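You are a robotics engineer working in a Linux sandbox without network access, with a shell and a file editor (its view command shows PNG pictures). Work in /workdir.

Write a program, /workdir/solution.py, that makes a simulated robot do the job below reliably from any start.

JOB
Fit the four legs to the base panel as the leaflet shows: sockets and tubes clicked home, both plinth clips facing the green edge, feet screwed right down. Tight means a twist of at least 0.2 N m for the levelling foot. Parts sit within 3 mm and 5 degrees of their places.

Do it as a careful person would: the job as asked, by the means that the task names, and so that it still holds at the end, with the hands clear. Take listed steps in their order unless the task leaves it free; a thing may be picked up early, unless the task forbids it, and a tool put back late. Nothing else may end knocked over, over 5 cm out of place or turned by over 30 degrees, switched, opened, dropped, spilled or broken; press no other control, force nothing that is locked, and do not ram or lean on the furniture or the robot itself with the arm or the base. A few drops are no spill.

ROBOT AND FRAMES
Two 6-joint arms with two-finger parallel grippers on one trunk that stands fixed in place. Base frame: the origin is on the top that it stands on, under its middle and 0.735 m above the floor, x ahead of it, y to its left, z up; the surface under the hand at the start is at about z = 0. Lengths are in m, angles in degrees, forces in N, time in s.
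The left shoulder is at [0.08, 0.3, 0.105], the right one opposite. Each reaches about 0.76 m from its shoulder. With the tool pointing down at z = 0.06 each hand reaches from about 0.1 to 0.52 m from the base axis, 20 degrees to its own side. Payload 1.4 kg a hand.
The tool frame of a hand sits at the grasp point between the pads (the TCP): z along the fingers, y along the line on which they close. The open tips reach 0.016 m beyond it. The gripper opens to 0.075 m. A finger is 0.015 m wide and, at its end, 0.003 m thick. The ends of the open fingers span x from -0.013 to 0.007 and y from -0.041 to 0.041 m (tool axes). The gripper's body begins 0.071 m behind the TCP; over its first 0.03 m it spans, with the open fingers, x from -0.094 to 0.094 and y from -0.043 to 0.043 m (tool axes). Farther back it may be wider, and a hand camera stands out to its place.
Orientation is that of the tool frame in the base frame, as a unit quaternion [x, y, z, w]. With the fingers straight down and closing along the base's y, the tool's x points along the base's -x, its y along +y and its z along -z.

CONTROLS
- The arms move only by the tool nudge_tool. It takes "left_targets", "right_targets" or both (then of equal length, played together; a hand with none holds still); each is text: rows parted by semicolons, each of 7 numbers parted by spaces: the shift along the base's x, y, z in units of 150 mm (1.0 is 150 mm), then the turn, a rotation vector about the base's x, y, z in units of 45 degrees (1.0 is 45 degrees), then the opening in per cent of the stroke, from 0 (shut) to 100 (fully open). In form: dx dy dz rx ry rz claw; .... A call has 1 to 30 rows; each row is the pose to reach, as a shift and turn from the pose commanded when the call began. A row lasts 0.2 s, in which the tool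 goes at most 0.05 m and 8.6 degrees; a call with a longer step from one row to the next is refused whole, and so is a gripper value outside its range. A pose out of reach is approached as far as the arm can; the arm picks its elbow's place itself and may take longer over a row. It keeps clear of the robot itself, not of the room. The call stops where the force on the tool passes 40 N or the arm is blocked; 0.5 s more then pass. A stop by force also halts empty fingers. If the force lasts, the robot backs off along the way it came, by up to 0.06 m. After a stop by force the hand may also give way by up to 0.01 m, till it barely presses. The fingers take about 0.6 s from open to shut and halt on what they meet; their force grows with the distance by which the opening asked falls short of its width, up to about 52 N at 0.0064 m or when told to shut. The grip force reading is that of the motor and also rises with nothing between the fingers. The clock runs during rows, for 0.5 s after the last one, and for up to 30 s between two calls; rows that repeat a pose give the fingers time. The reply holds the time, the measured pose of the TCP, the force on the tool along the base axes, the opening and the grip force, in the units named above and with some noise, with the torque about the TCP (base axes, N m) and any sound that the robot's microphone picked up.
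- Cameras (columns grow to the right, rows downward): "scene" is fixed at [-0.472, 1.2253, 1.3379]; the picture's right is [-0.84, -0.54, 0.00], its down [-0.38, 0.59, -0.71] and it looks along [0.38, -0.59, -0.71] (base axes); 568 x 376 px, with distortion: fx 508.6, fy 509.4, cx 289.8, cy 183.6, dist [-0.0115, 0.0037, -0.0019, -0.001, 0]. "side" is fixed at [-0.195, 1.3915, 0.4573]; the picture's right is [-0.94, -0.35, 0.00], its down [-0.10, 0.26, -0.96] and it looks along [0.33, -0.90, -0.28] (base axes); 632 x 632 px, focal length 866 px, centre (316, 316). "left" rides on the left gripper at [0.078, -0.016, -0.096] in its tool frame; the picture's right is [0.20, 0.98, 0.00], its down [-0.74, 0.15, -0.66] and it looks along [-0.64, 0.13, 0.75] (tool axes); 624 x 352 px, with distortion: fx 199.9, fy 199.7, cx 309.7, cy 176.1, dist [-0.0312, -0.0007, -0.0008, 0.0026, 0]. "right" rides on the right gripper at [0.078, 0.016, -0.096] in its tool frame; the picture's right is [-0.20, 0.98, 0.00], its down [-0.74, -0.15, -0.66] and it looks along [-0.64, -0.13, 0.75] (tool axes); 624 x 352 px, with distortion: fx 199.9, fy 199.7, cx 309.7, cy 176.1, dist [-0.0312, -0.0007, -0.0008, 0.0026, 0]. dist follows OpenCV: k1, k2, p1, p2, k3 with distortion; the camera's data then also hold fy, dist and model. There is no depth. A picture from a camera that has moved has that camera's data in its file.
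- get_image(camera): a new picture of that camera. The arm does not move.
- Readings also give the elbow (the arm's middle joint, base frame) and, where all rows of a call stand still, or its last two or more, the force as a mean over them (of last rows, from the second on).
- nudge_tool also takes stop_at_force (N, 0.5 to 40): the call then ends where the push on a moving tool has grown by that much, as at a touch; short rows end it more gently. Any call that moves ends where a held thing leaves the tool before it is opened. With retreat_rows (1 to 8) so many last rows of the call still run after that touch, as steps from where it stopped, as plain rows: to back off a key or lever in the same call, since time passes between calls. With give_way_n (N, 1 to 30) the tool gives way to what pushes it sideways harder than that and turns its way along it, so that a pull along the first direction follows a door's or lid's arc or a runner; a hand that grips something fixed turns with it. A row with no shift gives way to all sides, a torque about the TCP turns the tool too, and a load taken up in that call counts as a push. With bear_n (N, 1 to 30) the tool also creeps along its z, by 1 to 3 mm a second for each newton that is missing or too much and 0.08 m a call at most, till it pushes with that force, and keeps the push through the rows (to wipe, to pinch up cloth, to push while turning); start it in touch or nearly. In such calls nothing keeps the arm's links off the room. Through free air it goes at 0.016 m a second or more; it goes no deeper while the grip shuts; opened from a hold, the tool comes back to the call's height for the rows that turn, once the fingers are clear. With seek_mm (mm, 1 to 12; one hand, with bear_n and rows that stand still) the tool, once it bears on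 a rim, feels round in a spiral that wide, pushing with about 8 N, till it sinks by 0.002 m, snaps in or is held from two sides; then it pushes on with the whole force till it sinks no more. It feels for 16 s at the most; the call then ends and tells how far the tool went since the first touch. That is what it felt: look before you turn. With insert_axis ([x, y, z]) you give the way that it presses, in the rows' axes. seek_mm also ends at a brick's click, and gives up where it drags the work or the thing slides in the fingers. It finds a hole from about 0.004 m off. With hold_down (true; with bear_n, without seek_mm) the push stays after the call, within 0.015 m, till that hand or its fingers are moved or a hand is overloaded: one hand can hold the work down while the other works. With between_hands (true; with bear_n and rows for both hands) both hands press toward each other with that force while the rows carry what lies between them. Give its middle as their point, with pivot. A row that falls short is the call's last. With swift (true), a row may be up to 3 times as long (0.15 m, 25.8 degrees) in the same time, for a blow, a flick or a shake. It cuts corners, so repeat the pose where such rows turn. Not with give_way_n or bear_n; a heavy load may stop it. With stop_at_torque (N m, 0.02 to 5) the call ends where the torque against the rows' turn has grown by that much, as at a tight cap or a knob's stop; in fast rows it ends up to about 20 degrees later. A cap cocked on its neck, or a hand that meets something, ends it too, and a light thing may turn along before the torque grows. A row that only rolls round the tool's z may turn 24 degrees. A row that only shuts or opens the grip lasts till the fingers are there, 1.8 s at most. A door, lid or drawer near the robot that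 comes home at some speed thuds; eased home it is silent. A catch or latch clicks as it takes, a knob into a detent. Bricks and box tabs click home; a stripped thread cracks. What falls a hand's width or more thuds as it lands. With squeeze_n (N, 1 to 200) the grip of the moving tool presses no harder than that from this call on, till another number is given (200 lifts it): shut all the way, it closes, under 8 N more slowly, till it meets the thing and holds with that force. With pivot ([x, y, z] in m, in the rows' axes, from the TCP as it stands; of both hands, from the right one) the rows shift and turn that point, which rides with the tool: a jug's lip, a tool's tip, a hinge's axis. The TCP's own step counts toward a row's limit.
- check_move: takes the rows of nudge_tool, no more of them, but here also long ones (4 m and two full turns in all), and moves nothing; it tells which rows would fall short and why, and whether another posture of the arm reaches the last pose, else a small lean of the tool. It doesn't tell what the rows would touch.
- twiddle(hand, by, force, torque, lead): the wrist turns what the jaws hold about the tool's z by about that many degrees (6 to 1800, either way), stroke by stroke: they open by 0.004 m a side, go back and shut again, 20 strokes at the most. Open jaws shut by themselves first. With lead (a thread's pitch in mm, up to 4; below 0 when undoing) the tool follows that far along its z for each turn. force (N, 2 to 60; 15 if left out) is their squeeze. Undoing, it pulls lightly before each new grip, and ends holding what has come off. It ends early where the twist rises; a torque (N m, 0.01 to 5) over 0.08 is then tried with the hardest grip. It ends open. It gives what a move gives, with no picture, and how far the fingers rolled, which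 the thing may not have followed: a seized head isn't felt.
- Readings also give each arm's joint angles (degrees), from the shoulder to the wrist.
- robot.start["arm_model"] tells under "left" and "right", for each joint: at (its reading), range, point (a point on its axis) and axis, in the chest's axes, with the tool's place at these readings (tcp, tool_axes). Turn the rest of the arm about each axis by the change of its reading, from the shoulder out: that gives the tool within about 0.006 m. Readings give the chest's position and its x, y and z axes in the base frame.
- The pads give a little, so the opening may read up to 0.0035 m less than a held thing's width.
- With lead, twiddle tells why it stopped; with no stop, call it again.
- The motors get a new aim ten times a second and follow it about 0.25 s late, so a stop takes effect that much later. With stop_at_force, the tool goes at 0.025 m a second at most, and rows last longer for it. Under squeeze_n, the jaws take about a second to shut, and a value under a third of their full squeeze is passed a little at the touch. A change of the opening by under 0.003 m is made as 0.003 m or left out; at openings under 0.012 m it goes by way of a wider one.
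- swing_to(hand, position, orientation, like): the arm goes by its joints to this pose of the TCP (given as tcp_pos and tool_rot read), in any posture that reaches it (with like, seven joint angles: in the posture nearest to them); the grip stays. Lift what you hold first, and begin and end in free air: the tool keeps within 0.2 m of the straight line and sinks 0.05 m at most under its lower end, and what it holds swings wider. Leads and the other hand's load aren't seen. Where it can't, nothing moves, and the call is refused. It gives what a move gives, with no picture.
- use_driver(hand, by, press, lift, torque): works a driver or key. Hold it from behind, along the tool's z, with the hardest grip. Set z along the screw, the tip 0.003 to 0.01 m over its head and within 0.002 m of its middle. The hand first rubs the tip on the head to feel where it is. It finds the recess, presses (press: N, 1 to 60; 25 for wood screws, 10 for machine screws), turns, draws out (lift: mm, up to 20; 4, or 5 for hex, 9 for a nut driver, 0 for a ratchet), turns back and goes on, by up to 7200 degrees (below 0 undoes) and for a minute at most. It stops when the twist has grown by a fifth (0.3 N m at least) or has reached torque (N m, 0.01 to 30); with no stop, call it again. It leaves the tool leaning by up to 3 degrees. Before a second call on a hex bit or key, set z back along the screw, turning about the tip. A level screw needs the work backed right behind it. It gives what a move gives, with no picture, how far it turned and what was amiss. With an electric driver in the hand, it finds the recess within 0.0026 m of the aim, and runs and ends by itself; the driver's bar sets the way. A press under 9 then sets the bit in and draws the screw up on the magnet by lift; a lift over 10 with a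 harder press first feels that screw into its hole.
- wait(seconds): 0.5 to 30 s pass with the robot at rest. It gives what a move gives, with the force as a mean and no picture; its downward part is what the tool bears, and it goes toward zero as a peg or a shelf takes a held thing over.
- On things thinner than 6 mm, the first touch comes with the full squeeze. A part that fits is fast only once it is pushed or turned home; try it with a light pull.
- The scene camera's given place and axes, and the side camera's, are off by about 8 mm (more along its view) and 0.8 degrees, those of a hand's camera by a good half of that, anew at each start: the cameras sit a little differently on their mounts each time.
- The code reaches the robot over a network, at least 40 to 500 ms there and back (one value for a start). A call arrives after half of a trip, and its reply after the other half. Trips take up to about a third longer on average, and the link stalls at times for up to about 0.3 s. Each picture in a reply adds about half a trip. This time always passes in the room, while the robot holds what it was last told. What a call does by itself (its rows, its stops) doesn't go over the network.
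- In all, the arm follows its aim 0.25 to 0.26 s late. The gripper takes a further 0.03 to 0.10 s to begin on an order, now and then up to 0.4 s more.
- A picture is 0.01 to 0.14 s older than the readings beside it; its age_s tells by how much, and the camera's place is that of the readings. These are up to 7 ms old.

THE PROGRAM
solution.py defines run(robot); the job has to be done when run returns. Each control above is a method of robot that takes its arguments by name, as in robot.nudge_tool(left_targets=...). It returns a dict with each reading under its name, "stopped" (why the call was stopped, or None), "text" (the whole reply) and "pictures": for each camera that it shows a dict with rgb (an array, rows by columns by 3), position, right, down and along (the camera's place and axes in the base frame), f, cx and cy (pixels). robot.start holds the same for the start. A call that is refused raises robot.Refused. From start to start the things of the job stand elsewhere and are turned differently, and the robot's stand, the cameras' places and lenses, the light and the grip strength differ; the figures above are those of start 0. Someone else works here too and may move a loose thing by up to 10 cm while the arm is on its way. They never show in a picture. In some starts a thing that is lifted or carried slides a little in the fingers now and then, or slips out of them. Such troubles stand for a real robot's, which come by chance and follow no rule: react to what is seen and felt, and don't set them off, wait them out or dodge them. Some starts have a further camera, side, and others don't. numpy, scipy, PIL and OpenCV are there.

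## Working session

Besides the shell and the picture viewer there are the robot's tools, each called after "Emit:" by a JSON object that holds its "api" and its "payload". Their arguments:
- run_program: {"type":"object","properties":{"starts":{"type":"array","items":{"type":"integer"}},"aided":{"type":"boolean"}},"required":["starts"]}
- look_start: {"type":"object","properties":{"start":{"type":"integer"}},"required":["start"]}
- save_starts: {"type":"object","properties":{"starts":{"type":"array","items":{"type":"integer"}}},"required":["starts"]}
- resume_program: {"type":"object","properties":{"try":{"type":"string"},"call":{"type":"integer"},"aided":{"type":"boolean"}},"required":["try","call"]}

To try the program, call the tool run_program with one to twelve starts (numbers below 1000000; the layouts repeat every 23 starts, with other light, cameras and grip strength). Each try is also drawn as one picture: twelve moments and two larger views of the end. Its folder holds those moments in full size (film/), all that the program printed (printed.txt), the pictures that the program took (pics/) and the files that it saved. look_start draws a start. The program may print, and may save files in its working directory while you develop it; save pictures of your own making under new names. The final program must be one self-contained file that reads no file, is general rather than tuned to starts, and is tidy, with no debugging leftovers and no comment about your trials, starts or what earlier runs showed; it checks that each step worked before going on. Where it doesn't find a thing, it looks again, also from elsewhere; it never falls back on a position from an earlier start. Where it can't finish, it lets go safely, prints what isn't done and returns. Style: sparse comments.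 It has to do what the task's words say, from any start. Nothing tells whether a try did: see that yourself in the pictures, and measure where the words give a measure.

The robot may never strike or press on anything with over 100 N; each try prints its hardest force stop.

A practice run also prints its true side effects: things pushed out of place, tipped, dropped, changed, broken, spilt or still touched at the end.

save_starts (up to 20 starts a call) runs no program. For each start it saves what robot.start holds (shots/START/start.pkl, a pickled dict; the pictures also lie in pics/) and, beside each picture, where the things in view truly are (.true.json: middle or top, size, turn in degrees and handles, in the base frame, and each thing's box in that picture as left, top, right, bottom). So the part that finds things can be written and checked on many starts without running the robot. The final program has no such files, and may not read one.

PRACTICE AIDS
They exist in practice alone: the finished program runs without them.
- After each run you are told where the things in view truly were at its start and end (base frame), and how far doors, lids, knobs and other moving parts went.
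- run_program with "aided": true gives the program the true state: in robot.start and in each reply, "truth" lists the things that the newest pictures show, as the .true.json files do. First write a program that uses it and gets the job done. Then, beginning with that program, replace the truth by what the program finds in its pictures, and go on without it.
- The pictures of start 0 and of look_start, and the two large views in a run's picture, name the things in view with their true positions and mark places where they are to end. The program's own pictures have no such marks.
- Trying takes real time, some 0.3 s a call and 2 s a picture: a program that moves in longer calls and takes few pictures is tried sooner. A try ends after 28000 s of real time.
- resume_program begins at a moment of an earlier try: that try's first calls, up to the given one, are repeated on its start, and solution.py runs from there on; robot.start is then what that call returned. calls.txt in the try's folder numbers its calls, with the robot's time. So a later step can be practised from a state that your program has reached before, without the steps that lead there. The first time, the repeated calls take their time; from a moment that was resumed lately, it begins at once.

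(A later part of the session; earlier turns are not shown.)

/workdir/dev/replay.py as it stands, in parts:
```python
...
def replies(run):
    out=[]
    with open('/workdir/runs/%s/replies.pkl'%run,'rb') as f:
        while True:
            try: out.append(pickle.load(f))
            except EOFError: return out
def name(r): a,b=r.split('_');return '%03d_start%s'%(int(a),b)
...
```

```bash
cd /workdir/dev; cat kin.py find.py
```

```text
import re

import cv2
import numpy as np
from scipy.optimize import linear_sum_assignment
from scipy.spatial.transform import Rotation as Rot

DEG = np.pi / 180
EX, EY, EZ = np.eye(3)


# Geometry

def spin(axis, a):
    R = np.zeros(np.shape(a) + (3, 3))
    i, j = (axis + 1) % 3, (axis + 2) % 3
    R[..., axis, axis] = 1
    R[..., i, i] = R[..., j, j] = np.cos(a)
    R[..., j, i], R[..., i, j] = np.sin(a), -np.sin(a)
    return R


def rx(a):
    return spin(0, a)


def ry(a):
    return spin(1, a)


def rz(a):
    return spin(2, a)


def pose(R, p=(0, 0, 0)):
    T = np.zeros(np.broadcast_shapes(np.shape(R)[:-2], np.shape(p)[:-1]) + (4, 4))
    T[..., :3, :3], T[..., :3, 3], T[..., 3, 3] = R, p, 1
    return T


def shift(p):
    return pose(np.eye(3), p)


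def inv(T):
    return np.linalg.inv(T)


def apply(T, P):
    if T.ndim == 2:
        return P @ T[:3, :3].T + T[:3, 3]
    return P @ np.swapaxes(T[..., :3, :3], -1, -2) + T[..., None, :3, 3]


def unit(v):
    return v / np.maximum(np.linalg.norm(v, axis=-1, keepdims=True), 1e-12)


def nudge(d):
    """The pose for a small shift d[:3] and turn d[3:]."""
    return pose(cv2.Rodrigues(np.array(d[3:], float))[0], d[:3])


def twist(T):
    return np.r_[T[:3, 3], Rot.from_matrix(T[:3, :3]).as_rotvec()]


def adjoint(T):
    x, y, z = T[:3, 3]
    A = np.zeros((6, 6))
    A[:3, :3] = A[3:, 3:] = T[:3, :3]
    A[:3, 3:] = np.array([[0, -z, y], [z, 0, -x], [-y, x, 0]]) @ T[:3, :3]
    return A


def ring(n):
    a = (np.arange(n) + 0.5) * 2 * np.pi / n
    return np.stack([np.cos(a), np.sin(a), np.zeros(n)], 1)


def wrap(a):
    return (a + np.pi) % (2 * np.pi) - np.pi


# Arm kinematics: yaw, shoulder, elbow, wrist pitch, wrist side, roll

UPPER, FORE, FORE_SET, WRIST = 0.264, 0.25224, 13.76 * DEG, 0.074
TCP_IN_WRIST = np.array([0.044, 0.0, 0.1663])
SIGN = {'left': -1.0, 'right': 1.0}
LOW = np.array([-145, -88, 24, -88, -88, -118]) * DEG
HIGH = np.array([145, 118, 175, 88, 88, 118]) * DEG


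def arm_base(hand):
    return np.array([0.06, -0.3 * SIGN[hand], 0.105])


def chain(hand, q):
    """Tool pose, and a point and the axis of each joint."""
    q0, q1, q2, q3, q4, q5 = np.moveaxis(q, -1, 0)
    R1 = rz(q0)
    s = arm_base(hand) + 0.02 * R1[..., 0]
    e = s + UPPER * (R1 @ ry(q1))[..., 2]
    w = e + FORE * (R1 @ ry(q1 + q2 - FORE_SET))[..., 2]
    R4 = R1 @ ry(q1 + q2 + q3)
    c = w + WRIST * R4[..., 2]
    R = R4 @ rx(q4) @ rz(q5)
    y = R1[..., 1]
    return (pose(R, c + R @ TCP_IN_WRIST), np.stack([0 * s + arm_base(hand), s, e, w, c, c], -2),
            np.stack([R1[..., 2], y, y, y, R4[..., 0], R[..., 2]], -2))


def fk(hand, q):
    return chain(hand, q)[0]


def ik(hand, T):
    """Joint angles for tool poses; NaN where out of reach."""
    R = T[..., :3, :3]
    c = T[..., :3, 3] - R @ TCP_IN_WRIST - arm_base(hand)
    q0 = np.arctan2(c[..., 1], c[..., 0])
    M = rz(-q0) @ R
    pitch = np.arctan2(M[..., 0, 2], M[..., 2, 2]) % (2 * np.pi)
    r = np.hypot(c[..., 0], c[..., 1]) - 0.02 - WRIST * np.sin(pitch)
    z = c[..., 2] - WRIST * np.cos(pitch)
    k = (r * r + z * z - UPPER ** 2 - FORE ** 2) / (2 * UPPER * FORE)
    bend = np.arccos(np.where(np.abs(k) <= 1, k, np.nan))
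    q1 = np.arctan2(r, z) - np.arctan2(FORE * np.sin(bend), UPPER + FORE * np.cos(bend))
    q2 = bend + FORE_SET
    return np.stack([q0, q1, q2, pitch - q1 - q2, -np.arcsin(np.clip(M[..., 1, 2], -1, 1)), np.arctan2(M[..., 1, 0], M[..., 1, 1])], -1)


def margin(q):
    return np.nan_to_num(np.minimum(q - LOW, HIGH - q).min(-1), nan=-1.0)


def point_jacobian(hand, q, p):
    """How the point p of the hand shifts, and how the hand turns, with each joint."""
    _, at, axes = chain(hand, q)
    return np.r_[np.cross(axes, p - at).T, axes.T]


def read_joints(hand, a):
    s = SIGN[hand]
    return np.array([s * a[0], a[1], a[3], a[4], s * (a[5] - 90), s * a[6]]) * DEG


def tool_rot(azimuth, tilt):
    """Fingers down, leaning by tilt so that they point toward azimuth; the camera is behind them."""
    return rz(azimuth) @ ry(np.pi - tilt)


def weight_torque(T, at, axes):
    spots = [(1.2, at[..., 1:3, :].mean(-2), 2), (0.9, at[..., 2:4, :].mean(-2), 3), (0.45, at[..., 3:5, :].mean(-2), 4),
             (0.35, at[..., 4, :], 5), (0.6, (T @ [-0.035, 0, -0.11, 1])[..., :3], 6)]
    torque = np.zeros(at.shape[:-1])
    for mass, p, n in spots:
        arm = p[..., None, :] - at
        torque[..., :n] += 9.81 * mass * (axes[..., 1] * arm[..., 0] - axes[..., 0] * arm[..., 1])[..., :n]
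    return torque


def camera_mount(hand):
    s = SIGN[hand]
    along, right = unit(np.array([-0.6423, -0.133 * s, 0.7549])), np.array([-0.2028 * s, 0.9792, 0])
    right = unit(right - along * (along @ right))
    return pose(np.array([right, np.cross(along, right), along]).T, [0.0788, 0.0156 * s, -0.0961])


FINGER = [(0.016, -0.010, 0.005, 0.003), (0.008, -0.016, 0.006, 0.0045), (0.0, -0.023, 0.006, 0.006), (-0.012, -0.032, 0.006, 0.009),
          (-0.024, -0.043, 0.007, 0.015), (-0.036, -0.055, 0.007, 0.02), (-0.046, -0.09, 0.007, 0.024), (-0.06, -0.094, 0.007, 0.028)]


def finger_points(opening, side):
    """Points on one finger; FINGER lists slices as (z, x from, x to, thickness)."""
    return np.array([[x, side * (opening / 2 + y), z] for z, x0, x1, thick in FINGER
                     for x in np.linspace(x0, x1, 2 + int((x1 - x0) / 0.02)) for y in (0, thick)])


def rail_points(opening):
    w = max(0.045, opening / 2 + 0.028)
    return np.array([[x, y, z] for x in (-0.094, -0.06, -0.025, 0.008) for y in np.linspace(-w, w, 5) for z in (-0.056, -0.08)])


def hand_balls(hand, opening):
    """Balls (x, y, z, radius) in the tool frame that stand for the hand."""
    s = SIGN[hand]
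    skin = np.vstack([finger_points(opening, -1), finger_points(opening, 1), rail_points(opening)])
    return np.vstack([np.c_[skin, np.zeros(len(skin))], [[-0.044, 0, z, 0.031] for z in (-0.1, -0.13, -0.16)],
                      [[-0.078, 0, -0.092, 0.024], [0.084, 0.018 * s, -0.107, 0.02], [0.05, 0.012 * s, -0.11, 0.008], [0.02, 0.008 * s, -0.113, 0.008]]])


CELL = 0.0025
GRID = np.stack(np.meshgrid(np.arange(-0.05, 0.8, CELL), np.arange(-0.65, 0.8, CELL), indexing='ij'), -1)
PANEL_TOP = 0.018


def cell_of(xy):
    return tuple(np.moveaxis(np.clip(((xy - GRID[0, 0]) / CELL + 0.5).astype(int), 0, np.array(GRID.shape[:2]) - 1), -1, 0))


def top_view(shot, camera, image, z, grid=GRID):
    """The image laid on the level plane at height z, and where it is valid."""
    Q = apply(inv(camera), np.dstack([grid, np.full(grid.shape[:2], z)]))
    valid = shot.sees(Q.reshape(-1, 3)).reshape(Q.shape[:2])
    return cv2.remap(image, shot.project(Q).astype(np.float32), None, cv2.INTER_LINEAR), valid


def panel_guess(shot, camera):
    """A score and a rough pose for the best white square with a green edge."""
    rgb, valid = top_view(shot, camera, shot.rgb, PANEL_TOP, GRID[::2, ::2])
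    if valid.sum() < 2000:
        return 0.0, None
    tone = np.log(rgb + 8.0)
    tone -= np.median(tone[valid], 0)
    white = cv2.erode(np.clip(tone.min(2) / 0.2, -1, 1).astype(np.float32), np.ones((2, 2))) * valid
    green = np.clip((tone[..., 1] - tone[..., 0] - 0.1) / 0.15, 0, 1).astype(np.float32) * valid
    green = cv2.dilate(green, np.ones((5, 5)))
    cells = np.stack(np.meshgrid(*[np.arange(-48, 49) * 2 * CELL] * 2, indexing='ij'), -1)
    best = 0.0, None
    for yaw in np.arange(0, 360, 6) * DEG:
        u, v = np.moveaxis(cells @ rz(yaw)[:2, :2], 2, 0)
        size = np.maximum(np.abs(u), np.abs(v))
        inside, around, edge = size < 0.12, (size > 0.14) & (size < 0.17), (np.abs(u + 0.133) < 0.004) & (np.abs(v) < 0.13)
        score = (cv2.filter2D(white, -1, inside / inside.sum() - 0.6 * around / around.sum(), borderType=cv2.BORDER_CONSTANT) +
                 cv2.filter2D(green, -1, edge / edge.sum() - 2.0 * inside / inside.sum(), borderType=cv2.BORDER_CONSTANT))
        at = np.unravel_index(score.argmax(), score.shape)
        if score[at] > best[0]:
            best = score[at], pose(rz(yaw), [*GRID[::2, ::2][at], PANEL_TOP])
    return best


def mosaic(views):
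    """Brightness seen from above, 1 on the bare table, and how well each cell was seen."""
    total, weights = 0, 1e-6
    for shot, C in views:
        value, valid = top_view(shot, C, shot.rgb.max(2).astype(np.float32), 0.019)
        d2 = ((GRID - C[:2, 3]) ** 2).sum(2) + C[2, 3] ** 2
        w = valid * (C[2, 3] ** 2 / d2) ** 3 / d2
        if w.max() > 0.3:
            total, weights = total + w * value / np.median(value[w > 0.1 * w.max()]), weights + w
    return np.where(weights > 0.1, total / weights, 1).astype(np.float32), weights


def litter(views, known):
    """Distance from each cell to the nearest coloured thing, such as a wooden block."""
    total, weights = 0, 1e-6
    for shot, C in views:
        rgb, valid = top_view(shot, C, shot.rgb, 0.018)
        d2 = ((GRID - C[:2, 3]) ** 2).sum(2) + C[2, 3] ** 2
        w = valid * (C[2, 3] ** 2 / d2) ** 3 / d2
        if w.max() > 0.3:
            tone = np.log(rgb + np.float32(25))
            tone -= np.median(tone[w > 0.1 * w.max()], 0)
            total, weights = total + w * (np.ptp(tone, axis=2) > 0.2) * (tone.max(2) > -0.45), weights + w
    coloured = cv2.morphologyEx((total / weights > 0.5).astype(np.uint8), cv2.MORPH_OPEN, np.ones((3, 3)))
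    return cv2.distanceTransform((1 - coloured) * ~known, cv2.DIST_L2, 5) * CELL


def peaks(score, least, apart):
    n = int(2 * apart / CELL) | 1
    found = []
    for at in sorted(np.argwhere((score >= cv2.dilate(score, np.ones((5, 5)))) & (score > least)), key=lambda at: -score[tuple(at)]):
        if all(np.abs(at - other).max() > n // 2 for other in found):
            found.append(at)
    return [tuple(at) for at in found]


def sightings(views, allowed):
    """Rough guesses from the view from above: lists of (kind, pose) that may explain one spot."""
    bright, _ = mosaic(views)
    dark = np.clip((0.72 - bright) / 0.2, 0, 1)
    cells = np.stack(np.meshgrid(*[np.arange(-28, 29) * CELL] * 2, indexing='ij'), -1)
    r = np.linalg.norm(cells, axis=2)

    def contrast(image, inside, around, weight):
        return cv2.filter2D(image, -1, inside / inside.sum() - weight * around / around.sum()) * allowed

    for at in peaks(contrast(dark, r < 0.022, (r > 0.036) & (r < 0.046), 0.7), 0.4, 0.015)[:30]:
        x, y = GRID[at]
        yield ([(kind, shift([x, y, z])) for kind, z in (('foot', 0.021), ('socket', 0.022), ('socket', 0.028), ('tube', 0.0535))] +
               [('socket', pose(rz(a) @ ry(27.5 * DEG), [x, y, 0.022])) for a in np.arange(0, 360, 45) * DEG])
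    yaws, scores = np.arange(0, 180, 7.5) * DEG, []
    for yaw in yaws:
        u, v = np.abs(np.moveaxis(cells @ rz(yaw)[:2, :2], 2, 0))
        scores.append(contrast(dark, (u < 0.05) & (v < 0.013), (u < 0.066) & (v < 0.03) & ((u > 0.058) | (v > 0.022)), 0.7))
    for at in peaks(np.max(scores, 0), 0.55, 0.015)[:20]:
        yaw = yaws[np.argmax([s[at] for s in scores])]
        yield [('tube', pose(rz(yaw + flip) @ ry(np.pi / 2), [*GRID[at], 0.017])) for flip in (0, np.pi)]
    yaws, scores = np.arange(0, 360, 15) * DEG, []
    pale = np.clip(bright, 0.5, 1.3)
    for yaw in yaws:
        u, v = np.moveaxis(cells @ rz(yaw)[:2, :2], 2, 0)
        v = np.abs(v)
        face = (np.abs(r - 0.0192) < 0.002) | ((u > 0.019) & (u < 0.035) & (v < 0.007)) | ((np.abs(u - 0.0335) < 0.002) & (v < 0.023))
        shade = (r < 0.017) + 0.8 * ((u > 0.012) & (u < 0.032) & (v < 0.021) & (r > 0.021)) + 0.3 * (np.abs(r - 0.0235) < 0.003)
        scores.append(likeness(pale, cv2.GaussianBlur(-np.minimum(shade, 1) * ~face, (0, 0), 0.6), (r < 0.027) | ((u > 0) & (u < 0.04) & (v < 0.026))))
    for at in peaks(np.max(scores, 0) * allowed, 0.6, 0.015)[:6]:
        yield [('clip', pose(rz(yaws[np.argmax([s[at] for s in scores])] + a), [*GRID[at], 0.009])) for a in np.arange(0, 360, 45) * DEG]


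def likeness(image, pattern, window):
    """Normalised correlation with the pattern inside the window."""
    w = window / window.sum()
    pattern = (pattern - (pattern * w).sum()) * window
    variance = cv2.filter2D(image * image, -1, w) - cv2.filter2D(image, -1, w) ** 2
    return cv2.filter2D(image, -1, pattern * w) / np.sqrt((np.maximum(variance, 0) + 0.03 ** 2) * (pattern ** 2 * w).sum())


def judge(views, kind, T, others, sigma, rng):
    """Slide and turn a guess on the table to where it best fits all views; gives its score and pose."""
    groups = []
    for shot, C in views:
        back = inv(C)
        e = outline(shot, SHAPES[kind], back @ T, [(o.shape, back @ o.pose) for o in others])
        if len(e.Q) >= 12:
            groups.append(e.group(adjoint(back @ shift(T[:3, 3])) * sigma, 36, SHAPES[kind].contrast))
    if not groups:
        return 0.0, T
    x, score = search([(*group, flow[..., sigma > 0]) for *group, flow in groups], rng, 150)
    d = np.zeros(6)
    d[sigma > 0] = x * sigma[sigma > 0]
    return score - 0.08 * (kind == 'clip'), pose(nudge(d)[:3, :3] @ T[:3, :3], T[:3, 3] + d[:3])


def evidence(shot, back, shape, T, others):
    """How much a picture speaks for the shape being at T: edges that show count for it, missing ones against it."""
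    edges = outline(shot, shape, back @ T, [(o.shape, back @ o.pose) for o in others])
    if not len(edges.Q):
        return 0.0
    off, rise = edges.find(2.0)
    return (np.minimum(rise / 0.06, 1) * np.exp(-0.5 * off ** 2) - 0.45).sum()


def best_views(views, p, most=5):
    rated = []
    for shot, C in views:
        d = C[:3, 3] - p
        seen = shot.sees(apply(inv(C), p + 0.02 * ring(8))).mean()
        rated.append(seen ** 2 * d[2] / np.linalg.norm(d) ** 2.5)
    return [views[i] for i in np.argsort(rated)[::-1][:most] if rated[i] > 0.25 * max(rated) > 0]


def detect(views, allowed, ground, others, rng):
    """(score, kind, pose) of the parts seen, best first, no two in one place."""
    rated = []
    for guesses in sightings(views, allowed):
        guesses = [(kind, shift(ground[cell_of(T[:2, 3])] * EZ) @ T) for kind, T in guesses]
        near = best_views(views, guesses[0][1][:3, 3])
        tried = sorted([(*judge(near[:3], kind, T, others, spread(0.006, 0, 0, 10), rng), kind) for kind, T in guesses], key=lambda t: -t[0])
        rated += [(*judge(near, kind, T, others, spread(0.002, 0, 0, 6), rng), kind) for score, T, kind in tried[:4] if score > 0.15]
    found = []
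    for score, T, kind in sorted(rated, key=lambda t: -t[0]):
        if score > 0.56 and all(clearance(kind, T, k, U) > -0.008 for _, k, U in found):
            found.append((score, kind, T))
    return found


def beads(kind, T):
    """Centres and the radius of spheres that roughly fill a part."""
    if kind == 'tube':
        return apply(T, np.linspace(-0.04, 0.04, 7)[:, None] * EZ), 0.017
    return T[None, :3, 3], 0.025


def clearance(kind, T, other, U):
    (a, ra), (b, rb) = beads(kind, T), beads(other, U)
    return np.linalg.norm((a[:, None] - b)[..., :2], axis=2).min() - ra - rb
```

View /workdir/start0/pics/000_scene.png

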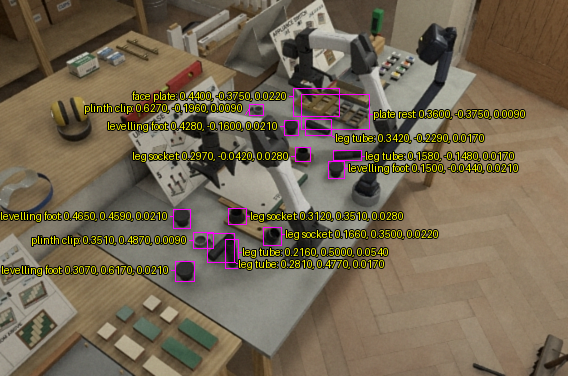

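```bash
cd /workdir; ls; ls tmp | head -40; ls -d */ | head -30; cat dev/t28.py; cat dev/lib.py
```

```text
dev
pics
runs
shots
solution.py
start0
tmp
compat.py
feet.py
lay.py
m.png
m0.png
m1.png
m2.png
m3.png
mont.py
mont2.py
o1
o2
probe.py
self.pkl
spin.py
spin2.py
spin3.py
dev/
pics/
runs/
shots/
start0/
tmp/
import sys,re
from replay import *
run=name(sys.argv[1]);L=replies(run)
notes=[l.split() for l in open('/workdir/runs/%s/notes.txt'%run)]
strokes={int(l[1][1:]):l for l in notes if len(l)>3 and l[2]=='stroke'}
last={}
for n,nm,kw,r in L:
    if n in strokes:
        l=strokes[n];pend=(l[3],l[4][:4],l[-2].strip(']'))
        last['s']=pend
    if nm=='get_image' and 's' in last:
        out=[]
        for f in r['truth']:
            if f['name']=='levelling foot' and .1<f['centre'][2]<.14:
                d={t['name'][-4:]:t for t in r['truth'] if np.linalg.norm(np.subtract(t['centre'],f['centre'])[:2])<.02}
                key=(round(f['centre'][0],1),round(f['centre'][1]+.02,1))
                if 'tube' in d and 'cket' in d:
                    now=np.array([f['yaw']-d['tube']['yaw'],d['tube']['yaw']-d['cket']['yaw'],d['cket']['yaw']])
                    if key in last and (np.abs((now-last[key]+180)%360-180)>2).any() and f['centre'][2]<.1245: out.append((key,(now-last[key]+180)%360-180,f['centre'][2]))
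                    last[key]=now
        if out: print(n,last['s'],*out)
        del last['s']
import cv2, pickle, time, os, sys
for f in ('kin.py','vis.py','shapes.py','world.py','find.py'): exec(compile(open('/workdir/dev/'+f).read(),'/workdir/dev/'+f,'exec'))
from sheet import *
np.set_printoptions(linewidth=200,suppress=True,precision=3)
MASKS={'left':[(255,128),(130,235),(130,352),(440,352),(495,282),(372,146),(340,200),(335,262),(245,262),(268,160)],
'right':[(369,128),(494,235),(494,352),(184,352),(129,282),(252,146),(284,200),(289,262),(379,262),(356,160)]}
def mkshot(l):
    s=Shot(l['pic'])
    if l['cam'] in MASKS:
        cv2.fillPoly(s.hidden,[np.array(MASKS[l['cam']])],1)
    return s
def dots(im,uv,col,scale,r=10):
    for u in uv: cv2.circle(im,tuple(np.round(((u+0.5)*scale-0.5)*16).astype(int)),r,col,-1,cv2.LINE_AA,4)
def show(shot,F,scale=1.5):
    im=cv2.resize(shot.rgb,None,fx=scale,fy=scale,interpolation=cv2.INTER_CUBIC)
    for f in F:
        if f.count: dots(im,f.edges.uv[f.good],(0,255,0),scale);dots(im,f.edges.uv[~f.good],(255,0,0),scale)
    return im
KIND={'leg socket':'socket','leg tube':'tube','levelling foot':'foot','plinth clip':'clip'}
def truth_all(L):
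    out=[]
    for l in L:
        for t in l.get('truth') or l['r'].get('truth') or []:
            if t['name'] in KIND and not any(np.linalg.norm(np.subtract(t['centre'],o['centre']))<.01 for o in out): out.append(t)
    return out
PY={3:.065,7:.065,9:.065,13:.065,17:.065,18:.065,22:.065,14:-.035}
def panel_y(run): return PY.get(int(run.split('start')[1])%23,.165)
def reading(l):
    h=l['hand'];r=l['r'];q=read_joints(h,r[h+'_joint angles'])
    return q,np.tanh((ik(h,l['cmd'])-q)/(0.1*DEG))
```

```bash
cd /workdir/dev; python3 t28.py 20_7 | cut -c1-200 | head -80; grep -n "said" /workdir/runs/020_start7/notes.txt | cut -c1-250 | sort -k3 | uniq -f2 -c | head; tail -30 /workdir/runs/020_start7/printed.txt
```

```text
729 ('120', '2', '0.06') ((0.3, 0.0), array([-120.,    1.,   -1.]), 0.124)
737 ('80', '12', '0.08') ((0.3, 0.0), array([-80.,   0.,   0.]), 0.123)
745 ('80', '12', '0.1') ((0.3, -0.0), array([-79.,  -1.,   0.]), 0.122)
753 ('80', '12', '0.23') ((0.3, 0.0), array([-78.,   1.,  -3.]), 0.122)
761 ('80', '12', '0.28') ((0.3, 0.0), array([-12.,   0., -66.]), 0.122)
769 ('80', '12', '0.27') ((0.3, 0.0), array([ -1.,   0., -79.]), 0.122)
777 ('80', '12', '0.27') ((0.3, 0.0), array([  0.,   0., -79.]), 0.122)
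786 ('80', '12', '0.24') ((0.3, 0.0), array([  0.,   0., -79.]), 0.122)
794 ('80', '12', '0.3') ((0.3, 0.0), array([  1.,  -1., -79.]), 0.122)
914 ('130', '2', '0.06') ((0.3, 0.2), array([-128.,    0.,   -1.]), 0.124)
923 ('130', '2', '0.05') ((0.3, 0.2), array([-130.,    0.,    0.]), 0.123)
932 ('80', '12', '0.02') ((0.3, 0.2), array([-80.,   0.,   0.]), 0.123)
942 ('80', '12', '0.3') ((0.3, 0.2), array([-76.,   0.,  -2.]), 0.122)
951 ('80', '12', '0.3') ((0.3, 0.2), array([ -2.,   1., -77.]), 0.122)
1087 ('90', '2', '0.06') ((0.5, -0.0), array([-88.,  -1.,   0.]), 0.124)
1094 ('90', '2', '0.08') ((0.5, 0.0), array([-90.,   1.,  -1.]), 0.123)
1101 ('90', '2', '0.07') ((0.5, -0.0), array([-89.,   0.,   0.]), 0.123)
1109 ('80', '12', '0.14') ((0.5, 0.0), array([-79.,  -1.,   0.]), 0.122)
1117 ('80', '12', '0.28') ((0.5, 0.0), array([-22.,   1., -58.]), 0.122)
1125 ('80', '12', '0.24') ((0.5, -0.0), array([  0.,   0., -79.]), 0.122)
1133 ('80', '12', '0.22') ((0.5, 0.0), array([  0.,   0., -79.]), 0.122)
1141 ('80', '12', '0.24') ((0.5, 0.0), array([  0.,   0., -79.]), 0.122)
1149 ('80', '12', '0.28') ((0.5, 0.0), array([  0.,   0., -79.]), 0.122)
1292 ('120', '2', '0.07') ((0.5, 0.2), array([-119.,    0.,    0.]), 0.124)
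1303 ('120', '2', '0.04') ((0.5, 0.2), array([-118.,    0.,   -1.]), 0.123)
1312 ('80', '12', '0.04') ((0.5, 0.2), array([-79.,   0.,   0.]), 0.122)
1321 ('80', '12', '0.28') ((0.5, 0.2), array([-42.,   0., -37.]), 0.122)
1330 ('80', '12', '0.28') ((0.5, 0.2), array([ -6.,  -1., -71.]), 0.122)
1358 ('106.3', '2', '0.19') ((0.3, -0.0), array([  -1.,    1., -107.]), 0.122)
1369 ('106.3', '2', '0.23') ((0.3, 0.0), array([   0.,    0., -104.]), 0.122)
All four legs are fitted.
```

```bash
cd /workdir; grep -E "stroke|screw" runs/020_start7/notes.txt | cut -c1-200 | tail -60; ls runs/020_start7 | grep -v -E "^v[0-9]|^state" | head
```

```text
1186 #755 stroke 80 12 [0.2 -0.2 1.1 -0.8 0.4 -3.2] [-0.3 -1.6 10.5] [0.16 -0.13 0.28] 0.0569
1201 #763 stroke 80 12 [0.8 -1.2 1.5 0.1 0.5 -1.3] [0.2 -1.1 11.0] [0.14 -0.06 0.27] 0.0565
1215 #771 stroke 80 12 [1.0 -0.4 1.2 -0.9 0.4 -2.8] [-0.3 -1.6 11.4] [0.12 -0.12 0.27] 0.0568
1230 #780 stroke 80 12 [1.4 -1.0 1.6 -1.0 0.5 -2.9] [-0.8 -1.6 10.2] [0.1 -0.06 0.24] 0.0566
1244 #788 stroke 80 12 [0.8 -0.5 1.9 -0.6 0.6 -2.9] [1.0 -1.0 9.8] [0.14 -0.11 0.3] 0.0568
1311 #830 stroke 110 2 [0.241 -0.65 -0.096 -0.409 0.047 -0.568] [-1.3 0.3 4.5] [0.06 0.04 0.07] 0.0561
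1316 #835 screw left 20 210 130
1339 #846 stroke 130 2 [-0.1 -0.4 1.4 -0.8 -0.3 -0.9] [-0.9 0.3 1.8] [-0.03 0.22 0.08] 0.0569
1359 #855 stroke 130 2 [-0.6 -0.7 1.1 -0.8 -0.3 -1.0] [-0.9 0.0 2.6] [0.03 0.28 0.06] 0.0562
1380 #864 stroke 130 2 [-0.8 -1.4 0.4 -0.6 -0.4 -1.4] [0.0 0.5 3.4] [0.03 0.36 0.07] 0.0565
1400 #873 stroke 130 2 [0.5 -0.3 1.8 -1.1 -0.0 -0.5] [-1.3 0.1 2.0] [0.06 0.02 0.03] 0.057
1420 #882 stroke 130 2 [0.1 -0.3 1.6 -0.8 0.0 -0.6] [-0.7 -0.9 2.0] [0.07 -0.03 0.06] 0.0569
1440 #891 stroke 130 2 [0.093 -0.402 0.941 -0.803 -0.18 -0.952] [-0.8 -0.2 2.2] [0.08 -0.01 0.06] 0.0564
1461 #900 stroke 130 2 [-0.1 -0.2 1.0 -0.7 -0.1 -0.6] [-1.1 0.1 2.7] [-0.01 0.0 0.06] 0.0562
1481 #909 stroke 130 2 [-0.3 -0.4 1.0 -0.6 -0.2 -0.4] [-1.7 0.5 2.9] [0.03 -0.01 0.06] 0.0568
1501 #918 stroke 130 2 [-0.7 -1.9 0.7 -0.5 -0.5 -1.4] [-2.1 0.7 2.6] [0.03 0.24 0.05] 0.0571
1516 #926 stroke 80 12 [0.7 -1.2 1.3 -0.9 -0.4 -1.8] [-1.8 0.4 11.5] [-0.07 0.11 0.02] 0.0566
1531 #935 stroke 80 12 [0.9 -1.0 0.8 -1.1 -0.6 -3.1] [-0.1 -0.7 12.7] [0.06 0.24 0.3] 0.0566
1547 #945 stroke 80 12 [-0.3 -0.9 0.9 -1.0 -0.4 -3.6] [-0.6 1.5 12.6] [-0.16 0.15 0.3] 0.0568
1608 #985 stroke 90 2 [-0.7 0.3 0.6 -1.2 0.2 -1.8] [-1.4 -1.1 1.3] [-0.05 0.01 0.07] 0.0563
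1614 #990 screw right 40 260 90
1633 #1001 stroke 90 2 [-1.9 1.4 1.2 -1.0 -0.3 -1.5] [-1.7 -2.5 0.8] [0.01 -0.06 0.08] 0.0566
1650 #1011 stroke 90 2 [-0.1 -0.5 0.5 -0.9 0.2 -2.3] [-1.0 -1.4 1.2] [-0.07 0.08 0.08] 0.0566
1664 #1018 stroke 90 2 [1.3 0.9 1.7 -1.0 0.3 -1.9] [-1.5 -1.6 -0.6] [0.03 0.05 0.09] 0.0566
1678 #1025 stroke 90 2 [1.1 1.2 1.1 -1.0 0.4 -1.7] [-2.1 -2.8 0.9] [0.02 -0.03 0.08] 0.0566
1693 #1033 stroke 90 2 [0.7 0.7 -1.0 -1.3 0.5 -2.1] [-1.6 -2.4 1.6] [-0.01 0.06 0.07] 0.0565
1707 #1040 stroke 90 2 [1.6 -0.1 1.5 -0.2 0.4 -0.8] [-1.1 -1.6 2.2] [-0.04 0.07 0.05] 0.0563
1721 #1047 stroke 90 2 [1.4 0.8 2.0 -1.1 0.2 -1.8] [-0.7 -2.9 0.9] [0.01 0.02 0.08] 0.0563
1734 #1054 stroke 90 2 [1.8 0.9 1.6 -1.0 0.3 -1.8] [-0.8 -2.9 0.6] [0.06 0.02 0.04] 0.0562
1748 #1061 stroke 90 2 [0.9 0.9 1.4 -1.2 0.2 -1.6] [-2.4 -2.3 0.6] [0.03 -0.06 0.11] 0.0561
1762 #1068 stroke 90 2 [1.3 -0.0 0.7 -0.4 0.2 -1.1] [-1.9 -2.3 1.9] [-0.01 0.05 0.1] 0.056
1776 #1075 stroke 90 2 [1.9 0.8 1.9 -1.2 0.3 -1.7] [-2.1 -2.3 1.1] [0.04 0.01 0.06] 0.056
1790 #1082 stroke 90 2 [1.9 0.9 2.0 -0.8 0.4 -1.8] [-2.4 -1.5 1.0] [0.01 -0.08 0.06] 0.056
1804 #1089 stroke 90 2 [1.5 0.6 1.2 -0.6 0.4 -1.1] [-3.3 -1.8 1.1] [0.02 -0.04 0.08] 0.0561
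1818 #1096 stroke 90 2 [0.8 0.9 0.9 -1.0 0.4 -2.0] [-3.1 -2.3 0.9] [0.01 -0.03 0.07] 0.0561
1831 #1103 stroke 80 12 [3.1 -0.1 1.9 -0.8 0.7 -2.0] [-2.4 -0.8 11.8] [0.04 -0.01 0.14] 0.0561
1845 #1111 stroke 80 12 [2.5 0.2 2.0 -1.1 0.9 -3.0] [-1.1 -1.6 10.9] [0.09 -0.13 0.28] 0.057
1859 #1119 stroke 80 12 [1.7 0.2 1.0 -1.1 0.6 -3.2] [-0.4 -1.5 11.2] [0.06 -0.07 0.24] 0.056
1874 #1127 stroke 80 12 [2.1 0.4 0.9 -1.2 0.7 -3.3] [-1.4 -1.3 12.6] [0.03 -0.1 0.22] 0.057
1888 #1135 stroke 80 12 [2.6 0.5 1.4 -1.1 0.9 -3.1] [-1.5 -1.0 11.4] [0.08 -0.07 0.24] 0.056
1902 #1143 stroke 80 12 [3.1 0.4 1.1 -1.0 0.7 -3.1] [-2.4 -1.7 10.6] [0.1 -0.07 0.28] 0.057
1972 #1191 screw left 40 220 120
1999 #1206 stroke 120 2 [0.5 -0.4 2.1 -0.5 -0.4 -1.3] [-2.4 -0.6 0.5] [-0.07 0.05 0.09] 0.056
2017 #1214 stroke 120 2 [2.1 -0.9 0.8 -0.7 0.4 -0.4] [-2.8 0.6 2.0] [0.03 0.06 0.06] 0.0568
2036 #1222 stroke 120 2 [-0.5 -0.3 0.3 -1.1 -0.2 -0.9] [-3.1 0.5 1.4] [0.03 0.04 0.09] 0.057
2054 #1230 stroke 120 2 [0.1 -1.1 0.9 -0.4 -0.1 -1.1] [-2.0 -0.4 1.9] [0.09 0.18 0.08] 0.0562
2074 #1239 stroke 120 2 [0.5 -1.6 0.4 -0.8 -0.2 -1.3] [-2.3 -0.1 2.1] [0.05 0.29 0.11] 0.0568
2092 #1247 stroke 120 2 [1.1 1.0 2.3 -0.8 -0.1 -0.8] [-1.7 0.4 1.5] [0.01 0.01 0.07] 0.057
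2112 #1257 stroke 120 2 [3.6 0.2 1.1 -1.2 0.5 -1.0] [-3.1 -0.3 1.0] [0.01 0.06 0.07] 0.0565
2134 #1268 stroke 120 2 [2.0 -0.1 1.5 -0.9 0.2 -1.1] [-2.1 0.6 1.7] [0.01 0.04 0.08] 0.0562
2153 #1276 stroke 120 2 [-0.4 -0.2 -0.3 -1.0 -0.2 -1.1] [-1.8 -0.6 1.4] [0.02 0.04 0.08] 0.057
2174 #1287 stroke 120 2 [0.6 -1.3 -0.0 -0.8 -0.2 -1.5] [-1.4 -0.2 2.5] [0.04 0.34 0.07] 0.0569
2196 #1298 stroke 120 2 [-0.4 -0.9 0.7 -0.7 0.0 -1.0] [-1.4 -0.3 1.7] [0.04 0.09 0.04] 0.0561
2211 #1306 stroke 80 12 [2.4 -0.3 1.6 -1.2 0.2 -2.1] [-1.6 -0.9 11.8] [-0.06 0.07 0.04] 0.0568
2226 #1315 stroke 80 12 [2.3 -0.2 1.2 -1.4 0.3 -3.0] [-0.9 -0.4 11.5] [-0.07 0.13 0.28] 0.0566
2241 #1324 stroke 80 12 [0.6 -0.3 -0.1 -1.1 0.1 -3.1] [-1.8 0.1 11.8] [-0.1 0.13 0.28] 0.0568
2258 #1335 screw left 40 190 130
2286 #1353 stroke 106.3 2 [-0.7 0.8 1.5 -1.0 -0.3 -0.7] [-1.8 0.2 0.9] [-0.07 -0.03 0.19] 0.0564
2307 #1364 stroke 106.3 2 [1.5 -1.3 -1.5 -1.0 0.1 -2.4] [-2.2 0.6 2.5] [0.07 0.1 0.23] 0.0572
2324 #1372 stroke 106.3 2 [0.5 -0.1 -0.3 -1.1 0.0 -1.6] [-2.1 1.2 1.1] [0.02 0.0 0.18] 0.0565
calls.txt
film
film.png
notes.txt
pics
printed.txt
replies.pkl
solution.py
```

```bash
cd /workdir/dev; cat ed.py; cat replay.py; python3 - <<'E'
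from replay import *
L=replies(name('20_7'))
last={}
for n,nm,kw,r in L:
    if nm=='get_image':
        for t in r['truth']:
            if t['centre'][2]>.02 and .28<t['centre'][0]<.55 and -.06<t['centre'][1]<.2: last[t['name'],round(t['centre'][0],1),round(t['centre'][1]+.02,1)]=(n,t['centre'],t['yaw'],t['tilt'])
for k in sorted(last,key=lambda k:k[1:]): print(k,last[k])
print([r for n,nm,kw,r in L if nm=='wait'][-1]['text'])
E
```

```text
def sub(f,a,b,n=1):
    s=open('/workdir/dev/'+f).read();assert s.count(a)>=1,(f,a);open('/workdir/dev/'+f,'w').write(s.replace(a,b) if n==0 else s.replace(a,b,n))
# replay.py run  -> /tmp/views_RUN.pkl : every matched picture with camera and poses
import sys,pickle,glob,os,json,cv2,numpy as np
def replies(run):
    out=[]
    with open('/workdir/runs/%s/replies.pkl'%run,'rb') as f:
        while True:
            try: out.append(pickle.load(f))
            except EOFError: return out
def name(r): a,b=r.split('_');return '%03d_start%s'%(int(a),b)
class End(BaseException): pass
class Replay:
    Refused=RuntimeError
    def __init__(s,run):
        s.run,s.L,s.i=run,replies(run),0;s.pics=sorted((f for f in glob.glob('/workdir/runs/%s/pics/*.png'%run) if '/000_' not in f),key=lambda f:int(os.path.basename(f).split('_')[0]))
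        n=int(run.split('start')[1]);s.start=pickle.load(open('/workdir/shots/%d/start.pkl'%n,'rb'))
    def __getattr__(s,what):
        def call(**kw):
            if s.i>=len(s.L): raise End
            n,nm,k,r=s.L[s.i];s.i+=1
            if nm!=what: print('diverged',n,nm,what);raise End
            if nm=='get_image':
                c=kw['camera'];r['pictures'][c]['rgb']=cv2.imread(s.pics.pop(0))[:,:,::-1].copy()
            return r
        return call
def replay(run,hook):
    g={'__name__':'sol'};exec(compile(open('/workdir/runs/%s/solution.py'%run).read(),'sol','exec'),g)
    g['note']=hook;os.chdir('/tmp')
    try: g['run'](Replay(run))
    except End: pass
    return g
if __name__=='__main__':
    run=name(sys.argv[1]);out=[]
    def hook(tag,*a):
        if tag=='fits':
            shot,fits=a;arm=shot.arm
            out.append(dict(v=len(out)+1,pic=dict(rgb=shot.rgb,f=shot.f[0],fy=shot.f[1],cx=shot.c[0],cy=shot.c[1],dist=shot.dist),hidden=shot.hidden,C=arm.camera,hand=arm.hand,
                things=[(m.kind,m.pose,m.parent is arm) for m in arm.belief.members if hasattr(m,'kind')]))
        if tag in('crash',): print(a)
    replay(run,hook);pickle.dump(out,open('/tmp/views_%s.pkl'%sys.argv[1],'wb'));print(len(out))
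('leg socket', 0.5, 0.0) (1369, [0.454, -0.021, 0.028], 156.0, 0)
('leg tube', 0.5, 0.0) (1369, [0.454, -0.02, 0.077], -134.0, 0)
('levelling foot', 0.5, -0.0) (1369, [0.455, -0.02, 0.122], -89.0, 0)
('leg socket', 0.5, 0.2) (1369, [0.455, 0.149, 0.028], 156.0, 0)
('leg tube', 0.5, 0.2) (1369, [0.455, 0.149, 0.077], 90.0, 0)
('levelling foot', 0.5, 0.2) (1369, [0.455, 0.149, 0.122], 34.0, 0)
time: 2314.9
left_tcp_pos: [0.2706, -0.0245, 0.1461]
left_tool_rot: [-0.058, 0.935, 0.027, 0.349]
left_force: [-0.2, 2.5, -1.6]
left_mean force: [-0.14, 2.7, -1.16]
left_torque: [-0.01, 0.01, -0.01]
left_finger_gap: 0.075
left_grip_force: 0.1
left_joint angles: [68.0, 16.4, 0.0, 84.1, 67.5, 129.5, 70.7]
left_elbow: [0.0951, 0.2119, 0.358]
right_tcp_pos: [0.0399, -0.5035, 0.1958]
right_tool_rot: [0.735, 0.666, -0.093, 0.08]
right_force: [-0.5, -0.2, -0.6]
right_mean force: [-0.08, 0.11, -0.05]
right_torque: [-0.01, 0.02, 0.0]
right_finger_gap: 0.075
right_grip_force: 0.0
right_joint angles: [-95.4, -15.5, 0.0, 100.7, 80.7, 90.3, 0.2]
right_elbow: [0.065, -0.25, 0.3588]
chest position: [-0.0001, 0.0001, 0.1052]
chest axes: [[1.0, 0.0, 0.0], [0.0, 1.0, 0.0], [0.0, 0.0, 1.0]]
stops so far: 1
```

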